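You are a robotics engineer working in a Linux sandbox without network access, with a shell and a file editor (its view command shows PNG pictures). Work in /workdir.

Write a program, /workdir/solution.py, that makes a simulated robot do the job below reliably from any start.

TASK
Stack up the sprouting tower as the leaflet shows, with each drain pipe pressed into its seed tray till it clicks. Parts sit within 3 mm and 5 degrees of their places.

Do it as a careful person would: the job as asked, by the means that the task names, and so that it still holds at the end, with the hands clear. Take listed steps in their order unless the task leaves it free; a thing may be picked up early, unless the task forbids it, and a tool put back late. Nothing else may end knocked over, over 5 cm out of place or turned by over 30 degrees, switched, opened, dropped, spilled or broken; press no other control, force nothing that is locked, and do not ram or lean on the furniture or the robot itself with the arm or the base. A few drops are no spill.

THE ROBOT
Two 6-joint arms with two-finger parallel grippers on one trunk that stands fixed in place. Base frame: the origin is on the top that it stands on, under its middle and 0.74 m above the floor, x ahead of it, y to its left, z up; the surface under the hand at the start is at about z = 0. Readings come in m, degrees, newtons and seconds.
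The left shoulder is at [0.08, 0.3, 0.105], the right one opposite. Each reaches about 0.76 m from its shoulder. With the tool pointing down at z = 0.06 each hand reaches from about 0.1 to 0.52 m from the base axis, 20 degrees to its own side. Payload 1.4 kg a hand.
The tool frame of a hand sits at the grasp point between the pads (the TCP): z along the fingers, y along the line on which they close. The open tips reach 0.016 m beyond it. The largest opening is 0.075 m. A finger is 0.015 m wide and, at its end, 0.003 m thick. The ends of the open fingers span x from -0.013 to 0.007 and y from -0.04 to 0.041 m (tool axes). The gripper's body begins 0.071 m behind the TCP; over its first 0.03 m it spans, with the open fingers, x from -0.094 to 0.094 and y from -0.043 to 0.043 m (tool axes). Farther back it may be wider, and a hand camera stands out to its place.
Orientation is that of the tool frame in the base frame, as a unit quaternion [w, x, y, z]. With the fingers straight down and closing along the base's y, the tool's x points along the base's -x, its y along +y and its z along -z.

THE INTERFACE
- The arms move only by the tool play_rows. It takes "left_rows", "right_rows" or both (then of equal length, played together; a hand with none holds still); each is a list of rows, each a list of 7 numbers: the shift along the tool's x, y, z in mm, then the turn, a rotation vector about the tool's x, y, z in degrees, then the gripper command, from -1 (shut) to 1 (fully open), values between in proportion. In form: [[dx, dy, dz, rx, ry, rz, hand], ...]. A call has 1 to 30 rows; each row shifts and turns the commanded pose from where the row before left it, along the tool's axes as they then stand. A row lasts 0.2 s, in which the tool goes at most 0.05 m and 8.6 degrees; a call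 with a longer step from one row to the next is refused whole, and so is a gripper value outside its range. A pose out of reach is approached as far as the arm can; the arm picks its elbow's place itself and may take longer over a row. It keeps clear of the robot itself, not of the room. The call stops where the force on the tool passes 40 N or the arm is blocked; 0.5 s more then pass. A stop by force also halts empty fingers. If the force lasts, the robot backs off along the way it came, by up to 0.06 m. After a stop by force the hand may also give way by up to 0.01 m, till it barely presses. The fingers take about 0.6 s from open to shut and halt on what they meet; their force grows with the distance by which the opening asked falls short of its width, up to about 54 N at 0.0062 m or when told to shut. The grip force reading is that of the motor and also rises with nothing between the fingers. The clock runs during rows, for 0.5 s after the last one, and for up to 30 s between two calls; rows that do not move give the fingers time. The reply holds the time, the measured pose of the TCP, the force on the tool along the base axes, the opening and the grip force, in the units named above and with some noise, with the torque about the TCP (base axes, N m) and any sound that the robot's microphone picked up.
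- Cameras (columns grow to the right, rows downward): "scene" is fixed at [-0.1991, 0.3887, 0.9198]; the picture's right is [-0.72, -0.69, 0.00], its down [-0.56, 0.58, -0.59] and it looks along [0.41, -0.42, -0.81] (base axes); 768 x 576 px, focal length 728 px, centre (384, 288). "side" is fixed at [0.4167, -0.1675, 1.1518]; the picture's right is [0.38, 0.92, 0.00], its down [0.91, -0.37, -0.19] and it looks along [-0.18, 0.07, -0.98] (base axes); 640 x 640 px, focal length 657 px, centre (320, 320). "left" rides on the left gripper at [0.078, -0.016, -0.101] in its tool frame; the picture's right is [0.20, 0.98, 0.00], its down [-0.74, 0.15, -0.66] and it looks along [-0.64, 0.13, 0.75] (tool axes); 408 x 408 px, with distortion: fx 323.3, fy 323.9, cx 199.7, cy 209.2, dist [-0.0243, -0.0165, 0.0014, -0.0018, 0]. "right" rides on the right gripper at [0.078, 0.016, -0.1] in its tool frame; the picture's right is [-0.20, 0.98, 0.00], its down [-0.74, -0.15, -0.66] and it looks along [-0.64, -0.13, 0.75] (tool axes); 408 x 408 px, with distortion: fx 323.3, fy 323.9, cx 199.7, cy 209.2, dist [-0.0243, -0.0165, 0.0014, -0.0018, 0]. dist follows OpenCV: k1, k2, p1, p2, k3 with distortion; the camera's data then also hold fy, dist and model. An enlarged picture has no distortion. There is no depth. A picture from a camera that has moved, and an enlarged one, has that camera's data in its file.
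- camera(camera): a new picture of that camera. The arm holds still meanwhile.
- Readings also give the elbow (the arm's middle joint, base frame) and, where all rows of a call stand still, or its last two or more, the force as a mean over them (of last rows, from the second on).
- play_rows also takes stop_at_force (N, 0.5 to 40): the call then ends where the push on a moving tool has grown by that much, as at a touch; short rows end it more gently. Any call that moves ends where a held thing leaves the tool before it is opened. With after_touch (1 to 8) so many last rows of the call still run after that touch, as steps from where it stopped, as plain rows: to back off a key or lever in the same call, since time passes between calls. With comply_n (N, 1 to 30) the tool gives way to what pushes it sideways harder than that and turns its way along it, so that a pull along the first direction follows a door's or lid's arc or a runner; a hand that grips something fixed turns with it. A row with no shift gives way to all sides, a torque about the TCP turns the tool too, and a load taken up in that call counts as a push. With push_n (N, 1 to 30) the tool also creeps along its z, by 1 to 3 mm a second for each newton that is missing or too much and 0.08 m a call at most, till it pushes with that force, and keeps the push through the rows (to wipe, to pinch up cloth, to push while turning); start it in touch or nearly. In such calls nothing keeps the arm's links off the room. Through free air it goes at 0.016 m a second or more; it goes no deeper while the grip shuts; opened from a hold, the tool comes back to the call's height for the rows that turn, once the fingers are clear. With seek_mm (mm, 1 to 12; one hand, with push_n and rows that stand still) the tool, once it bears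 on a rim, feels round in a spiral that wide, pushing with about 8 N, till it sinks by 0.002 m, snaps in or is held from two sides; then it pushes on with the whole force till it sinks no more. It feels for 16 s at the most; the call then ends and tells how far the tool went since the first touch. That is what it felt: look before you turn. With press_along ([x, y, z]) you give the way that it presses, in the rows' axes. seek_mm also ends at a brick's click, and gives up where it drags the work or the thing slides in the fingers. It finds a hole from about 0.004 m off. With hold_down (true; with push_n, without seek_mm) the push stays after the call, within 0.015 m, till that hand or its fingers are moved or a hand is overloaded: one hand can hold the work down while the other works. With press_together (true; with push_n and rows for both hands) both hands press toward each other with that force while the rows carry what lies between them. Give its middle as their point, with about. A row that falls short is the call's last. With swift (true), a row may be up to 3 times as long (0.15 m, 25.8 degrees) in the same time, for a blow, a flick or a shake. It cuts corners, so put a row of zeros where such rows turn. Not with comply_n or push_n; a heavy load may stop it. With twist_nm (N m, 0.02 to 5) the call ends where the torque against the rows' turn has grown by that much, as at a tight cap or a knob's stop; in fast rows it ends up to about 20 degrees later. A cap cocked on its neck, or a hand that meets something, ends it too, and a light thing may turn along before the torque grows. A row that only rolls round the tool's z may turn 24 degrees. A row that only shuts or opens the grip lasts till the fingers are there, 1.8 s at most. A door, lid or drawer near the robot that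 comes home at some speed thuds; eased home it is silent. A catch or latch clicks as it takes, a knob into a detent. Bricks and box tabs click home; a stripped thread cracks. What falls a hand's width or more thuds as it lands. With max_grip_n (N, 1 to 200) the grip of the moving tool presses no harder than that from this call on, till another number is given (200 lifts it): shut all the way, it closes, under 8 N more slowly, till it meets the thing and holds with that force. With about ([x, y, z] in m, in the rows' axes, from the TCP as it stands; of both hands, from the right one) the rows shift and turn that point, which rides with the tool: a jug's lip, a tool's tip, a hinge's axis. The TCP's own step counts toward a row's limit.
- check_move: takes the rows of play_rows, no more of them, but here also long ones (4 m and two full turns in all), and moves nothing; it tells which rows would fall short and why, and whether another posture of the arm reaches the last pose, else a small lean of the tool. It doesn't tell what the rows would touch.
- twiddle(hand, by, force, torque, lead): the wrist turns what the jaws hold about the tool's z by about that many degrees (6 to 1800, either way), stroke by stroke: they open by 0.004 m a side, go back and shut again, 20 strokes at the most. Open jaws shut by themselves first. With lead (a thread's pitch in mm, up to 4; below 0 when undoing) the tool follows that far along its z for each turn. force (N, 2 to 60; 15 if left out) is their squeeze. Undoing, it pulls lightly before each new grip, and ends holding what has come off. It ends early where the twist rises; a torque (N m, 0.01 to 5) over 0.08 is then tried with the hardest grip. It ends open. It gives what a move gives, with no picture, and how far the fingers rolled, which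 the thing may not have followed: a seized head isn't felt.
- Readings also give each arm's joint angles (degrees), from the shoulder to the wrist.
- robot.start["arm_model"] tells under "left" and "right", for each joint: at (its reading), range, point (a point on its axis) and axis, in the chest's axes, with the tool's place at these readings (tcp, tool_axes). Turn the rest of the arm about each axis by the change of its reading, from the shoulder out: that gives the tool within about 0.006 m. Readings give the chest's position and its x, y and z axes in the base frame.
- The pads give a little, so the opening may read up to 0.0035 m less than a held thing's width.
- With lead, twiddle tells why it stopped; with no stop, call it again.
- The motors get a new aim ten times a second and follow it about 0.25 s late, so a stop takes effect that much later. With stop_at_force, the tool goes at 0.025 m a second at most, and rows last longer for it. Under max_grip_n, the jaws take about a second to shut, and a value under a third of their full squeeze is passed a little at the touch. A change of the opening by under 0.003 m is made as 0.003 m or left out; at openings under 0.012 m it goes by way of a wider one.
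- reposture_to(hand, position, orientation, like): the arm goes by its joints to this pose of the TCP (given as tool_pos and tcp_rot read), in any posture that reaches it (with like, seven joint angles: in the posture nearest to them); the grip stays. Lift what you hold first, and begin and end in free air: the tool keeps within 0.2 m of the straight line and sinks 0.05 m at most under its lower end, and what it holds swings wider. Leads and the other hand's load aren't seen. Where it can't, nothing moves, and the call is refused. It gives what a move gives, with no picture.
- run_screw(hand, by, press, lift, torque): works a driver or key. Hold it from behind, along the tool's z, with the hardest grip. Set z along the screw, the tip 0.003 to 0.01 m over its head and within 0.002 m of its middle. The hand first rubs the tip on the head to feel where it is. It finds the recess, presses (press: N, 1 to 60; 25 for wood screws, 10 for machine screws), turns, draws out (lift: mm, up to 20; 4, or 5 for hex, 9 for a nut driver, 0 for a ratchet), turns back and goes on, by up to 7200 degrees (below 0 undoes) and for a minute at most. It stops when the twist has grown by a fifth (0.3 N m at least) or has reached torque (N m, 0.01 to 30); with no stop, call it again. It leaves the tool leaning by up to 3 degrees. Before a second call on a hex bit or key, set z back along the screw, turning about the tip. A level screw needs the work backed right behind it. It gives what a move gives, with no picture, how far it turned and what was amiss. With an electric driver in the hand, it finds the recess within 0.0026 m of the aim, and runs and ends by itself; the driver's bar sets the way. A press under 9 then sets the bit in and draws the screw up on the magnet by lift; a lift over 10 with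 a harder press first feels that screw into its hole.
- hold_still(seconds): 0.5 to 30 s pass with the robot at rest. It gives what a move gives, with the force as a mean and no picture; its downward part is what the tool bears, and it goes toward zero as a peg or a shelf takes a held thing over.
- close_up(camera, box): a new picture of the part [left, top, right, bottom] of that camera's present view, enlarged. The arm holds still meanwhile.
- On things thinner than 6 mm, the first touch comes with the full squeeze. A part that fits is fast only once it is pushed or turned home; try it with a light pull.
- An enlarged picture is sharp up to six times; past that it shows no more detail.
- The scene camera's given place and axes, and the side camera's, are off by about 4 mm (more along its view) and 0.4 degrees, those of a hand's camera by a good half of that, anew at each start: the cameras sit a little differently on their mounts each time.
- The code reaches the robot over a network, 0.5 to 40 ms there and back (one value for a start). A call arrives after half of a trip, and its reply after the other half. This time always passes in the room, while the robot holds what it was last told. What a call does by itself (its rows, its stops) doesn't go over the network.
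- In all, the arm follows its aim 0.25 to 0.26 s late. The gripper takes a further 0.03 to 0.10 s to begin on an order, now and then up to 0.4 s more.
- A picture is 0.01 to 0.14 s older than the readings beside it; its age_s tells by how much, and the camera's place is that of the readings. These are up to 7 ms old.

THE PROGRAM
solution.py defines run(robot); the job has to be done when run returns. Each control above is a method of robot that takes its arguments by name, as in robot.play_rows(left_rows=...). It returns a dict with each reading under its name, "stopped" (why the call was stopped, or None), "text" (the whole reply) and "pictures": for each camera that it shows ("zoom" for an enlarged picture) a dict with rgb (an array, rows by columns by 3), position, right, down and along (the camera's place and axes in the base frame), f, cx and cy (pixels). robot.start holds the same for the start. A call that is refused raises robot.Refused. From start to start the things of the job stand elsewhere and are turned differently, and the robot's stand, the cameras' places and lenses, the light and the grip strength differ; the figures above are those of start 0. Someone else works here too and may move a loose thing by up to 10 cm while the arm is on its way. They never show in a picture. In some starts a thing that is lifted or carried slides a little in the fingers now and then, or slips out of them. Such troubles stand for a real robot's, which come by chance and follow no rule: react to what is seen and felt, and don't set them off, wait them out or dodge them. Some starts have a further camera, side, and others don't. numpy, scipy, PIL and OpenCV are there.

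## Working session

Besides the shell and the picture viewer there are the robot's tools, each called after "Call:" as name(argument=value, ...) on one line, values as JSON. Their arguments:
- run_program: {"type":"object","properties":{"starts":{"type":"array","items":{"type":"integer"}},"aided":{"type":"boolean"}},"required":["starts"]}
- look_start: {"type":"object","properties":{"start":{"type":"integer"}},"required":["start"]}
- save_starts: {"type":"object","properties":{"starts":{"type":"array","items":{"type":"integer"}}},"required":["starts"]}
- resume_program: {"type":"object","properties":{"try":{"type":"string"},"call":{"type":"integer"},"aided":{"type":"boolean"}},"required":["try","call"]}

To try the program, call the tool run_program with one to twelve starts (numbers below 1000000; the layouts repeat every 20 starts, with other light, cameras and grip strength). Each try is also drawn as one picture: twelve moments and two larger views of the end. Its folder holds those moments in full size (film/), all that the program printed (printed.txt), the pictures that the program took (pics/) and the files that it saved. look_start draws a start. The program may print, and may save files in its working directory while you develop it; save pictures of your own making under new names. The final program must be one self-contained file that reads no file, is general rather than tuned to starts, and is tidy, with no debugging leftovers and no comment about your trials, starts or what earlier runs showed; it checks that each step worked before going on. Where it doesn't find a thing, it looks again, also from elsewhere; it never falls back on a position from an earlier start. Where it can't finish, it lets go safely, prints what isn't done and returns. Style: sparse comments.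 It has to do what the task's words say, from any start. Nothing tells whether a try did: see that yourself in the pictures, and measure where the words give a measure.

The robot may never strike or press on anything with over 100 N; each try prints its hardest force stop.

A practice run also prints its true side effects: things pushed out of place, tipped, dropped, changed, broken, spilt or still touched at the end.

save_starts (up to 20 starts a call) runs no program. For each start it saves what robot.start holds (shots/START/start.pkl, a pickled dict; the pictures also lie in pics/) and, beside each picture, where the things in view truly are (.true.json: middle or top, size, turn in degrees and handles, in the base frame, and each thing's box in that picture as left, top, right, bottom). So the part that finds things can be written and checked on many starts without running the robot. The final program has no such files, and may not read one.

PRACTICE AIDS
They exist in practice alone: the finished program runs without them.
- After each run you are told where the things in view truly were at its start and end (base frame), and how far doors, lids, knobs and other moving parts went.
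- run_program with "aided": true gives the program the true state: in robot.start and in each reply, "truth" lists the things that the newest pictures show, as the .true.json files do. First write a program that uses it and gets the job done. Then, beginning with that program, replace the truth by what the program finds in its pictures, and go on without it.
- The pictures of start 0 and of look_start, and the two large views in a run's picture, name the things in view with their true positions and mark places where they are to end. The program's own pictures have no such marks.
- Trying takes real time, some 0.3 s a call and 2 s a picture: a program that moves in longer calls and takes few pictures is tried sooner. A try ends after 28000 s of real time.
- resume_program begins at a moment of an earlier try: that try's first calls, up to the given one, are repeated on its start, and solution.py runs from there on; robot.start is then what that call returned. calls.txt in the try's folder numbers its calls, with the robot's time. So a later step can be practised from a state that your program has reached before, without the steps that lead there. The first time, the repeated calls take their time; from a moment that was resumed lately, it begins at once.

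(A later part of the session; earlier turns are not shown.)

```bash
cd /workdir; ls; ls tries 2>/dev/null | tail -20; cat ev.sh; cat dev/drop.py; cat dev/hook.py
```

```text
__pycache__
build.sh
dev
ev.sh
events.txt
mont.py
pics
runs
shots
show.py
solution.py
src
start0
#!/bin/sh
# ev.sh RUN FROM TO [f]   events between two call numbers; f = with fits
awk -v a=$2 -v b=$3 '{n=substr($1,2)+0; if(n>=a&&n<=b)print}' /workdir/runs/$1/events.txt | if [ "$4" = f ]; then grep -v '> travel\|CHECKP\|back_off'; else grep -v '> travel\|  fit \|CHECKP\|back_off\|MAP'; fi | cut -c1-${W:-200}
# forced drops (development only)
_rng=np.random.default_rng(os.getpid());PLAN={'mode':None}
del STEPS[5:]
_add=Job.add
def add(job,shape):
    p={PIPE:0.7,BELL:0.9,MESH:0.9,TRAY:0.5}[shape]
    PLAN['mode']=_rng.choice(['tower','way','tower'] if shape.small else ['tower']) if _rng.random()<p else None
    return _add(job,shape)
Job.add=add
def drop(arm,mode):
    if PLAN['mode']==mode and arm.held is not None:
        PLAN['mode']=None;name=arm.held.shape.name
        arm.set_opening(arm.hold.opening+0.006);arm.play([arm.aim]*3);arm.set_opening(0);arm.sync()
        raise Setback(f'forced drop of {name} ({mode})')
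_withdraw=Job.withdraw
def withdraw(job,arm,shift):
    if PLAN['mode']=='lift' and arm.held is not None: _withdraw(job,arm,shift*0.5);drop(arm,'lift')
    _withdraw(job,arm,shift)
Job.withdraw=withdraw
_sweep=Arm.sweep
def sweep(arm,corners):
    if PLAN['mode']=='way' and arm.held is not None: _sweep(arm,[corners[0],corners[0]+0.4*(corners[1]-corners[0])]);drop(arm,'way')
    _sweep(arm,corners)
Arm.sweep=sweep
_seat=Job.sight_seat
def sight_seat(job,arm,base,first):
    if not first: drop(arm,'tower')
    return _seat(job,arm,base,first)
Job.sight_seat=sight_seat
_watch=Job.watch
def watch(job,spotter,arm,*a):
    if arm.exit is not None: drop(arm,'tower')
    return _watch(job,spotter,arm,*a)
Job.watch=watch


# ======== development hooks
import pickle, time, os, io, sys, traceback
np.set_printoptions(precision=3,suppress=True,linewidth=170)
LOG=[]; EVENTS=open('events.txt','w') if __name__!='__main__' else sys.stdout
_print=print
def ev(*a):
    _print(f"[{REC.n} {REC.t:.0f}s]",*a,file=EVENTS,flush=True)
def print(*a):
    ev(*a)
    if not str(a[0]).startswith(' '): _print(f"[{REC.n}]",*a)
KNOWN=[]
def watch_truth(truth):
    out=[]
    for t in truth:
        c=np.array(t.get('centre',[9,9,9]));same=[k for k in KNOWN if k[0]==t['name']]
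        k=min(same,key=lambda k:np.linalg.norm(k[1]-c),default=None)
        if k is not None and np.linalg.norm(k[1]-c)<1e-5 and k[2]==t.get('tilt'): continue
        if k is not None and np.linalg.norm(k[1]-c)<0.004: KNOWN[:]=[x for x in KNOWN if x is not k]
        KNOWN.append((t['name'],c,t.get('tilt')))
        b=[k[1] for k in KNOWN if 'basin' in k[0]]
        if b and np.linalg.norm((c-b[-1])[:2])<0.012 and 'basin' not in t['name']: out.append(f"{t['name'].split()[-1]}({(c-b[-1])[0]*1e3:.0f},{(c-b[-1])[1]*1e3:.0f},{c[2]*1e3:.0f}/{t['tilt']})")
        elif REC.n>3 and c[2]<0.045: out.append(f"{t['name'].split()[-1]}@{c}/{t.get('tilt')}")
    if out: ev('    TRUE',*out)
class Rec:
    def __init__(s,robot): s._r=robot; s.start=robot.start; s.Refused=robot.Refused; s.n=0; s.t=0
    def __getattr__(s,name):
        f=getattr(s._r,name)
        def call(**k):
            s.n+=1
            r=f(**k); s.t=r.get('time_s',s.t)
            if s.n==1: ev('keys',list(r))
            if r.get('truth'): watch_truth(r['truth'])
            if name!='close_up':
                LOG.append(dict(n=s.n,call=name,args=k,r={a:b for a,b in r.items() if a!='pictures'}))
                for l in r['text'].split('\n'):
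                    if 'sound' in l.lower() or 'hear' in l.lower(): ev('SOUND',l)
                if r.get('stopped'): ev('STOP',r['stopped'])
            return r
        return call
def overlay(view,b,others,plain):
    im=np.ascontiguousarray(view.rgb[:,:,::-1]).astype(np.uint8)
    e=Edges(b,[view],others,3,300,plain)
    if e.n:
        like=(e.strength*np.exp(-0.5*(e.at/0.8)**2)).max(1)
        for u,l in zip(e.uv,like): cv2.circle(im,(int(u[0]*16-8),int(u[1]*16-8)),14,(255,0,255) if l<0.3 else (255,255,0),-1,cv2.LINE_AA,4)
    cv2.putText(im,f"{view.n} {b.shape.name} {b.score:.2f} n{b.seen}",(4,14),0,0.5,(0,255,255),1)
    return im
_fit=fit; _vinit=View.__init__; PENDING={}
def vinit(s,*a,**k): _vinit(s,*a,**k); s.n=REC.n
View.__init__=vinit
def flush():
    for (n,name),(v,b,o,p) in PENDING.items(): cv2.imwrite(f'fit/{n:04d}_{name}.jpg',overlay(v,b,o,p))
    PENDING.clear()
VIEWS={};FITS=[]
def fit(guess,views,shift,tilt,others=(),plain=False,count=260):
    b=_fit(guess,views,shift,tilt,others,plain,count)
    if PENDING and all(k[0]<views[0].n for k in PENDING): flush()
    if callable(others): others=others(b)
    f=sys._getframe(1);chain=[]
    while f and len(chain)<9: chain.append(f.f_code.co_name);f=f.f_back
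    caller=[c for c in chain if c not in ('track','<genexpr>','<listcomp>','within','refind','likeliest')][0]
    if caller not in ('forget_moved','register'):
        many=caller=='identify' or 'refind' in chain or '<genexpr>' in chain
        for v in views:
            key=(v.n,b.shape.name)
            if key not in PENDING or not many or b.support>PENDING[key][1].support: PENDING[key]=(v,b,list(others),plain)
        if caller!='identify' and 'refind' not in chain:
            for v in views: VIEWS[v.n]=(v.T,v.hiders)
            FITS.append(dict(n=[v.n for v in views],caller=caller,guess=guess,shift=shift,tilt=tilt,others=list(others),plain=plain,out=b))
            ev(f"     fit {caller} {b.shape.name} {b.score:.2f} n{b.seen} d{b.doubt*1e3:.2f} moved {np.round((b.middle-guess.middle)*1e3,1)} {angle(b.axis,guess.axis):.1f}")
    return b
_refind=refind
def refind(body,view,others=(),bulk=None):
    b=_refind(body,view,others,bulk);VIEWS[view.n]=(view.T,view.hiders)
    FITS.append(dict(n=[view.n],caller='refind',guess=body,others=list(others(b) if callable(others) else others),bulk=bulk and bulk.name,out=b))
    ev(f"     fit refind {b.shape.name} {b.score:.2f} n{b.seen} moved {np.round((b.middle-body.middle)*1e3,1)} {angle(b.axis,body.axis):.1f}")
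    return b
_fit_stack=fit_stack
def fit_stack(bodies,views,others):
    B,sup=_fit_stack(bodies,views,others)
    for v in views: VIEWS[v.n]=(v.T,v.hiders)
    for b in B:
        b=Body(b.shape,b.T);b.score=sup/200
        FITS.append(dict(n=[v.n for v in views],caller='stack',guess=bodies[0],others=others(B[0])+[x for x in B if x.T is not b.T],out=b))
    return B,sup
def brief(x):
    if isinstance(x,Body): return f"{x.shape.name}@{np.round(x.middle,3)}/{angle(x.axis,UP):.0f},{bearing(x.axis):.0f}"
    if isinstance(x,Shape): return x.name
    if isinstance(x,Arm): return x.side
    if isinstance(x,Camera): return x.name
    if isinstance(x,Hold): return f"hold{HOLDS[x.body.shape].index(x)}"
    if isinstance(x,(list,tuple)): return '('+' '.join(brief(v) for v in x[:16])+')'
    if isinstance(x,np.ndarray): return str(np.round(x[:3,3],3) if x.shape==(4,4) else np.round(x,3))
    return str(x)[:20]
def traced(cls,name,args=2):
    f=getattr(cls,name)
    def g(s,*a,**k):
        t=time.process_time(); ev('>',name,*[brief(x) for x in a[:args]]); r=f(s,*a,**k)
        if r is not None or time.process_time()-t>3: ev('<',name,brief(r),f'cpu {time.process_time()-t:.1f}')
        return r
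    setattr(cls,name,g)
for _n in ('calibrate','survey','choose','sight','close_in','meeting','hand_over','place','back_off','travel','post','set_down','fetch','resting_place','examine','search_tower','vantage'):
    if hasattr(Job,_n): traced(Job,_n)
SHAPES={s.name:s for s in (BASIN,TRAY,PIPE,MESH,BELL,LID,SOCKET,HUB,*STACKS)}
class P(pickle.Pickler):
    def persistent_id(s,o):
        if isinstance(o,Rec): return ('robot',)
        if isinstance(o,Shape): return ('shape',o.name)
        if isinstance(o,Hold): return ('hold',o.body.shape.name,HOLDS[o.body.shape].index(o))
        if isinstance(o,type) and o.__name__ in ('Job','Room','Arm','Camera','Body','Convex','Link'): return ('class',o.__name__)
class U(pickle.Unpickler):
    def persistent_load(s,p):
        return REC if p[0]=='robot' else SHAPES[p[1]] if p[0]=='shape' else globals()[p[1]] if p[0]=='class' else HOLDS[SHAPES[p[1]]][p[2]]
def checkpoint(name):
    f=getattr(Job,name)
    def g(job,*a):
        if name=='add': ev('MAP',brief(job.room.loose),'TOWER',brief(job.room.tower[:1]),len(job.room.tower),'offsets',job.left.offset,job.right.offset)
        for c in job.cameras+[x.camera for x in job.arms]: c.lens['rgb']=np.zeros(c.lens['rgb'].shape[:2]+(0,),np.uint8)
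        P(open(f'state/{REC.n}.pkl','wb')).dump(job); ev('CHECKPOINT',name,REC.n); return f(job,*a)
    setattr(Job,name,g)
for _n in ('add','hand_over','place'): checkpoint(_n)
_run=run; _Job=Job
def run(robot):
    global REC,Job
    REC=Rec(robot); os.makedirs('fit',exist_ok=True); os.makedirs('state',exist_ok=True)
    if robot.start.get('time_s',0)>0:
        src,n=open('/workdir/resume.txt').read().split(); REC.n=int(n)
        job=U(open(f'/workdir/runs/{src}/state/{n}.pkl','rb')).load(); job.prepare=lambda:None; del STEPS[:len(job.room.tower)-1]
        class Job(_Job):
            def __new__(c,robot): return job
        _Job.prepare=lambda s:True; del job.prepare
    try: _run(REC)
    finally:
        flush(); P(open('fits.pkl','wb')).dump((VIEWS,FITS)); pickle.dump(LOG,open('log.pkl','wb')); _print('cpu',round(time.process_time()))
```

```bash
cd /workdir; cat src/a_base.py src/b_shapes.py
```

```text
import contextlib
import functools
import itertools
import math
import numpy as np
import cv2
from scipy.sparse.csgraph import dijkstra
from scipy.spatial import ConvexHull
from scipy.spatial.distance import cdist
from scipy.spatial.transform import Rotation

UP = np.array([0.0, 0.0, 1.0])


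def unit(v):
    v = np.asarray(v, float)
    return v / max(math.sqrt(v @ v), 1e-12)


def rot(axis, deg):
    return cv2.Rodrigues(unit(axis) * math.radians(deg))[0]


def rotvec(R):
    return np.degrees(Rotation.from_matrix(R).as_rotvec())


def from_rotvec(v):
    return cv2.Rodrigues(np.radians(v))[0]


def pose(R, p):
    T = np.eye(4)
    T[:3, :3], T[:3, 3] = R, p
    return T


def translation(d):
    return pose(np.eye(3), d)


def inv(T):
    return pose(T[:3, :3].T, -T[:3, :3].T @ T[:3, 3])


def apply(T, p):
    return np.asarray(p) @ T[:3, :3].T + T[:3, 3]


def angle(a, b):
    return math.degrees(math.acos(max(-1.0, min(1.0, float(unit(a) @ unit(b))))))


def leeway(size, *more):
    """Errors to allow for, as columns: `size` every way, and more along the given vectors."""
    return np.column_stack([size * np.eye(3), *more])


def gauge(errors):
    """The matrix that measures a vector in units of a leeway."""
    return np.linalg.inv(np.linalg.cholesky(errors @ errors.T))


def heading(deg):
    return np.array([math.cos(math.radians(deg)), math.sin(math.radians(deg)), 0.0])


def bearing(v):
    return math.degrees(math.atan2(v[1], v[0]))


def wrap(deg):
    return (deg + 180.0) % 360.0 - 180.0


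def tool_axes(yaw, lean=0.0):
    """Fingers down with the hand facing `yaw`, then swung `lean` degrees that way."""
    return rot(UP, yaw) @ rot([0, 1, 0], -lean) @ np.diag([-1.0, 1.0, -1.0])


# ---------------------------------------------------------------- kinematics

SHOULDER_R, SHOULDER_Z, UPPER, FORE, FORE_RISE = 0.02, 0.105, 0.264, 0.245, 0.06
WRIST_DROP, WRIST_IN_TOOL = 0.074, np.array([-0.044, 0.0, -0.1663])
Q_LOW = np.array([-148.0, -88.0, 2.0, -88.0, -88.0, -118.0])
Q_HIGH = np.array([148.0, 118.0, 175.0, 88.0, 88.0, 118.0])


def arm_base(side):
    return np.array([0.06, 0.3 if side == "left" else -0.3, 0.0])


def forward(side, q):
    """The tool's pose, and the points that the links run through, for joint angles q."""
    y = [0, 1, 0]
    R = rot(UP, q[0])
    shoulder = arm_base(side) + R @ [SHOULDER_R, 0, SHOULDER_Z]
    R = R @ rot(y, q[1])
    elbow = shoulder + R @ [0, 0, UPPER]
    R = R @ rot(y, q[2] - 90)
    knee = elbow + R @ [0.05, 0, FORE_RISE]
    wrist = elbow + R @ [FORE, 0, FORE_RISE]
    R = R @ rot(y, q[3] - 90)
    hand = wrist + R @ [0, 0, -WRIST_DROP]
    motor = hand + R @ [0.068, 0, 0]
    R = R @ rot([1, 0, 0], q[4]) @ rot(UP, q[5]) @ np.diag([-1.0, 1.0, -1.0])
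    return pose(R, hand - R @ WRIST_IN_TOOL), np.array([shoulder, elbow, knee, wrist, hand, motor])


def inverse(side, T):
    """Joint angles for a tool pose, and how many degrees are left to the nearest limit."""
    R = T[:3, :3]
    w = T[:3, 3] + R @ WRIST_IN_TOOL - arm_base(side)
    q0 = math.atan2(w[1], w[0])
    c, s = math.cos(q0), math.sin(q0)
    M = np.array([[c, s, 0], [-s, c, 0], [0, 0, 1]]) @ R * [-1.0, 1.0, -1.0]
    q4 = math.asin(max(-1.0, min(1.0, -M[1, 2])))
    pitch = math.atan2(M[0, 2], M[2, 2])
    q5 = math.atan2(M[1, 0], M[1, 1])
    r = math.hypot(w[0], w[1]) + WRIST_DROP * math.sin(pitch) - SHOULDER_R
    z = w[2] + WRIST_DROP * math.cos(pitch) - SHOULDER_Z
    fore = math.hypot(FORE, FORE_RISE)
    cos_bend = (r * r + z * z - UPPER ** 2 - fore ** 2) / (2 * UPPER * fore)
    bend = math.acos(max(-1.0, min(1.0, cos_bend)))
    q1 = math.atan2(r, z) - math.atan2(fore * math.sin(bend), UPPER + fore * math.cos(bend))
    q2 = bend + math.atan2(FORE_RISE, FORE)
    q = np.degrees([q0, q1, q2, pitch + math.pi - q1 - q2, q4, q5])
    q[3] = wrap(q[3])
    stretch = math.degrees(bend) - 22.0 if cos_bend < 1 else -22.0 - 300 * (cos_bend - 1)
    return q, min(float(np.min(np.minimum(q - Q_LOW, Q_HIGH - q))), stretch)


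def jacobian(side, q, point):
    """Shift of a point that rides with the tool (m) and turn of the tool (degrees), per degree of each joint."""
    T, (shoulder, elbow, _, wrist, hand, _) = forward(side, q)
    across = heading(q[0] + 90)
    swing = rot(across, q[1] + q[2] + q[3] - 180) @ heading(q[0])
    axes = np.array([UP, across, across, across, swing, -T[:3, 2]])
    levers = point - np.array([arm_base(side), shoulder, elbow, wrist, hand, hand])
    return np.vstack([np.cross(axes, levers).T * math.pi / 180, axes.T])


# ---------------------------------------------------------------- shapes

class Shape:
    """A solid of revolution; the outline runs anticlockwise in (radius, height), in mm.

    A third number marks a corner that shows as a line on the surface, and gives its weight.
    """

    def __init__(self, name, colour, outline):
        self.name, self.colour = name, colour
        self.a = np.array([v[:2] for v in outline], float) * 1e-3
        self.b = np.roll(self.a, -1, 0)
        self.crease = np.array([v[2] if len(v) > 2 else 0.0 for v in outline])
        d = self.b - self.a
        self.normal = np.c_[d[:, 1], -d[:, 0]] / np.linalg.norm(d, axis=1)[:, None]
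        self.radius, self.low, self.high = self.a[:, 0].max(), self.a[:, 1].min(), self.a[:, 1].max()
        self.middle = np.array([0, 0, (self.low + self.high) / 2])
        self.extent = math.hypot(self.radius, (self.high - self.low) / 2)
        self.small = self.extent < 0.03
        self.flat = np.abs(d[:, 1]) < 1e-9
        self.side = ~self.flat & (self.a[:, 0] + self.b[:, 0] > 0)

    def first_hit(self, eye, points):
        """Where the rays from eye meet the solid, as a fraction of the way to the points."""
        D = points - eye
        dz = np.where(np.abs(D[:, 2]) < 1e-9, 1e-9, D[:, 2])[:, None]
        a, b = self.a[self.flat], self.b[self.flat]
        t = (a[:, 1] - eye[2]) / dz
        r = np.hypot(eye[0] + t * D[:, :1], eye[1] + t * D[:, 1:2])
        ok = (t > 0) & (r >= np.minimum(a[:, 0], b[:, 0])) & (r <= np.maximum(a[:, 0], b[:, 0]))
        best = np.where(ok, t, np.inf).min(1)
        a, b = self.a[self.side], self.b[self.side]
        k = (b[:, 0] - a[:, 0]) / (b[:, 1] - a[:, 1])
        r0, dr = a[:, 0] + k * (eye[2] - a[:, 1]), k * dz
        qa = (D[:, :2] ** 2).sum(1)[:, None] - dr ** 2
        qa = np.where(np.abs(qa) < 1e-14, 1e-14, qa)
        qb = (D[:, :2] @ eye[:2])[:, None] - r0 * dr
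        disc = qb ** 2 - qa * (eye[:2] @ eye[:2] - r0 ** 2)
        root = np.sqrt(np.maximum(disc, 0))
        for t in ((-qb - root) / qa, (-qb + root) / qa):
            z = eye[2] + t * dz
            ok = (disc > 0) & (t > 0) & (z >= np.minimum(a[:, 1], b[:, 1])) & (z <= np.maximum(a[:, 1], b[:, 1]))
            best = np.minimum(best, np.where(ok, t, np.inf).min(1))
        return best

    def distance(self, points):
        rz = np.c_[np.hypot(points[:, 0], points[:, 1]), points[:, 2]]
        real = self.flat | self.side
        a, d = self.a[real], (self.b - self.a)[real]
        gap = rz[:, None] - a
        gap = gap - d * np.clip((gap * d).sum(2) / (d * d).sum(1), 0, 1)[..., None]
        low, high = np.minimum(a[:, 1], a[:, 1] + d[:, 1]), np.maximum(a[:, 1], a[:, 1] + d[:, 1])
        wall = a[:, 0] + (rz[:, 1:] - a[:, 1]) * d[:, 0] / np.where(high > low, d[:, 1], 1)
        within = ((rz[:, 1:] >= low) & (rz[:, 1:] < high) & (wall > rz[:, :1])).sum(1) % 2
        return np.sqrt((gap ** 2).sum(2).min(1)) * (1 - 2 * within)

    def rings(self, n=20):
        t = np.linspace(0, 2 * np.pi, n, endpoint=False)
        return np.vstack([np.c_[r * np.cos(t), r * np.sin(t), np.full(n, z)] for r, z in self.a])

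    def contours(self, eye, step):
        """Edges seen from eye: points, tangents, outward normals, weights, and which lie on the outline."""
        parts = []
        for i, (r, z) in enumerate(self.a):
            n0, n1 = self.normal[i - 1], self.normal[i]
            convex = n0[0] * n1[1] - n0[1] * n1[0] > 0
            if r < 1e-4 or not (convex or self.crease[i]):
                continue
            n = max(12, int(2 * np.pi * r / step))
            phi = (np.arange(n) + 0.5) * 2 * np.pi / n
            c, s, zero = np.cos(phi), np.sin(phi), np.zeros(n)
            dr, dz = eye[0] * c + eye[1] * s - r, eye[2] - z
            f0, f1 = n0[0] * dr + n0[1] * dz > 0, n1[0] * dr + n1[1] * dz > 0
            w = np.where(f0 & f1, self.crease[i], ((f0 ^ f1) & convex) * 1.0)
            m = n0 + n1
            parts.append(np.c_[r * c, r * s, zero + z, -s, c, zero, m[0] * c, m[0] * s, zero + m[1], w, f0 ^ f1])
        rho, toward = math.hypot(eye[0], eye[1]), math.atan2(eye[1], eye[0])
        for a, b, (nr, nz) in zip(self.a, self.b, self.normal):
            n = int(round(np.linalg.norm(b - a) / step))
            if nr < 0.3 or n == 0 or abs(a[0] * nr - nz * (eye[2] - a[1])) >= nr * rho:
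                continue
            half = math.acos((a[0] * nr - nz * (eye[2] - a[1])) / (nr * rho))
            rz = a + ((np.arange(n) + 0.5) / n)[:, None] * (b - a)
            for phi in (toward - half, toward + half):
                c, s = math.cos(phi), math.sin(phi)
                rest = [-nz * c, -nz * s, nr, nr * c, nr * s, nz, 1.0, 1.0]
                parts.append(np.c_[rz[:, 0] * c, rz[:, 0] * s, rz[:, 1], np.tile(rest, (n, 1))])
        E = np.vstack(parts)
        E = E[E[:, 9] > 0]
        ray = E[:, :3] - eye
        out = np.cross(ray, E[:, 3:6])
        out *= (np.sign((out * E[:, 6:9]).sum(1)) / np.maximum(np.linalg.norm(out, axis=1), 1e-12))[:, None]
        hit = self.first_hit(eye, E[:, :3] + out * 6e-5)
        seen = hit > 1 - 6e-4 / np.linalg.norm(ray, axis=1)
        return E[seen, :3], E[seen, 3:6], out[seen], E[seen, 9], np.isinf(hit[seen]) & (E[seen, 10] > 0)


class Body:
    """A shape at a pose; the turn about its own axis has no meaning."""

    def __init__(self, shape, T):
        self.shape, self.T, self.extent = shape, T, shape.extent

    @property
    def origin(self):
        return self.T[:3, 3]

    @property
    def axis(self):
        return self.T[:3, 2]

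    @property
    def middle(self):
        return apply(self.T, self.shape.middle)

    def at(self, height):
        return self.origin + self.axis * height

    def moved(self, T):
        return Body(self.shape, T @ self.T)

    def first_hit(self, eye, points):
        back = inv(self.T)
        return self.shape.first_hit(apply(back, eye), apply(back, points))

    def distance(self, points):
        return self.shape.distance((points - self.origin) @ self.T[:3, :3])


def turn_onto(a, b):
    axis = np.cross(a, b)
    return rot(axis if np.linalg.norm(axis) > 1e-9 else np.cross(a, [0.6, 0.8, 0.01]), angle(a, b))


def body_at(shape, point, axis=UP, height=0.0):
    """A body whose axis passes through point, at that height above its origin."""
    return Body(shape, pose(turn_onto(UP, axis), np.asarray(point) - unit(axis) * height))


class Convex:
    def __init__(self, points, planes=None):
        self.points = np.asarray(points, float)
        self.planes = np.unique(ConvexHull(self.points).equations.round(6), axis=0) if planes is None else planes
        self.middle = self.points.mean(0)
        self.extent = np.linalg.norm(self.points - self.middle, axis=1).max()

    def moved(self, T, margin=0.0):
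        normals = self.planes[:, :3] @ T[:3, :3].T
        return Convex(apply(T, self.points), np.c_[normals, self.planes[:, 3] - normals @ T[:3, 3] - margin])

    def first_hit(self, eye, points):
        slope = (points - eye) @ self.planes[:, :3].T
        slope = np.where(np.abs(slope) < 1e-12, 1e-12, slope)
        t = -(self.planes[:, :3] @ eye + self.planes[:, 3]) / slope
        enter, leave = np.where(slope < 0, t, 0).max(1), np.where(slope > 0, t, np.inf).min(1)
        return np.where(enter < leave, enter, np.inf)

    def distance(self, points):
        return (points @ self.planes[:, :3].T + self.planes[:, 3]).max(1)


def box(x, y, z):
    corners = [(a, b, c) for a in x for b in y for c in z]
    return Convex(corners, np.c_[np.vstack([-np.eye(3), np.eye(3)]), [x[0], y[0], z[0], -x[1], -y[1], -z[1]]])


@functools.lru_cache(maxsize=None)
def rod(length, radius):
    rings = ((-0.9 * radius, 0.55), (-0.3 * radius, 1.08), (length + 0.3 * radius, 1.08), (length + 0.9 * radius, 0.55))
    return Convex([heading(a) * radius * r + UP * z for z, r in rings for a in range(0, 360, 45)])


def bar(a, b, radius):
    d = np.subtract(b, a)
    return rod(round(math.sqrt(d @ d), 3), radius).moved(pose(turn_onto(UP, d), a))


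# A finger in sections: z, its extent in x, and its inner and outer face in y (mm).
FINGER = np.array([(16, -5, 7, 0, 2.5), (-10, -30, 7, 0, 7), (-33, -50, 7, 0.5, 17), (-46, -76, 7, 1, 25), (-62, -94, 7, 1, 26)])
FINGER_PIECES = [Convex([(x * 1e-3, y * 1e-3, s[0] * 1e-3) for s in pair for x in s[1:3] for y in s[3:5]])
                 for pair in zip(FINGER, FINGER[1:])]
PALM = box((-0.096, 0.008), (-0.05, 0.05), (-0.09, -0.06))
MOTORS = box((-0.08, -0.008), (-0.036, 0.036), (-0.21, -0.09))
CAMERA_MOUNT = box((0.0, 0.1), (-0.03, 0.03), (-0.125, -0.095))


def hand_solids(T, opening, margin=0.0):
    sides = [T @ pose(np.diag([1.0, s, 1.0]), [0, s * opening / 2, 0]) for s in (1, -1)]
    return [piece.moved(S, margin) for S in sides for piece in FINGER_PIECES] + [PALM.moved(T, margin)]


def arm_solids(side, q, opening, margin=0.0):
    T, joints = forward(side, q)
    joints = [arm_base(side), *joints]
    links = [bar(a, b, 0.042 + margin) for a, b in zip(joints, joints[1:])]
    return links + [MOTORS.moved(T, margin), CAMERA_MOUNT.moved(T, margin)] + hand_solids(T, opening, margin)


BASIN = Shape("basin", "white", [(0, 0), (57, 0), (60, 3), (60, 45.5, 0.2), (59.5, 46, 0.3), (56, 46, 0.2), (55, 45, 0.3),
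                                 (55, 6.5, 0.1), (0, 6.5)])
TRAY_OUTLINE = [(5, 0), (51.5, 0, 0.1), (53.5, 2, 0.1), (53.5, 8), (58, 8), (58, 48, 0.4), (55.6, 48, 0.3), (55, 47.2, 0.2),
                (55, 11.7), (8.9, 11.7, 0.1), (8.9, 16, 0.4), (6.1, 16, 0.4), (5, 14.6, 0.4)]
TRAY = Shape("tray", "green", TRAY_OUTLINE)
PIPE = Shape("pipe", "white", [(0, 0), (3.4, 0, 0.4), (4.82, 1.6, 0.3), (4.82, 7, 0.2), (8.03, 7, 0.5), (8.03, 9, 0.5),
                               (6.03, 9, 0.3), (6.03, 22, 0.15), (5, 23.1, 0.3), (3.55, 23.1, 0.7), (3.55, 12), (0, 12)])
MESH = Shape("mesh", "white", [(13.7, 0), (53.5, 0, 0.2), (53.5, 5, 0.2), (17, 5), (17, 18, 0.5), (14.9, 18, 0.2), (13.7, 16.8, 0.3)])
HUB = Shape("hub", "white", [(13.7, 0), (14, 0), (17, 5), (17, 18, 0.5), (14.9, 18, 0.2), (13.7, 16.8, 0.3)])
BELL = Shape("bell", "red", [(0, 0), (0, 22), (10.7, 22), (10.7, 0.8, 0.3), (13.05, 0.8, 0.3), (13.05, 21.9, 0.3), (11.95, 25, 0.3),
                             (0, 25)])
STACKS = [Shape("stack", "green", [(5, 8 - 40 * n), (58, 8 - 40 * n), *TRAY_OUTLINE[5:]]) for n in range(3)]
LID = Shape("lid", "dark green", [(0, 8), (50.5, 8), (50.5, 0), (52, 0, 0.1), (53.5, 2, 0.1), (53.5, 8), (58, 8, 0.2),
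                                  (58, 10.5, 0.2), (12, 14.5, 0.2), (12, 30, 0.4), (10, 32, 0.4), (0, 32)])
```

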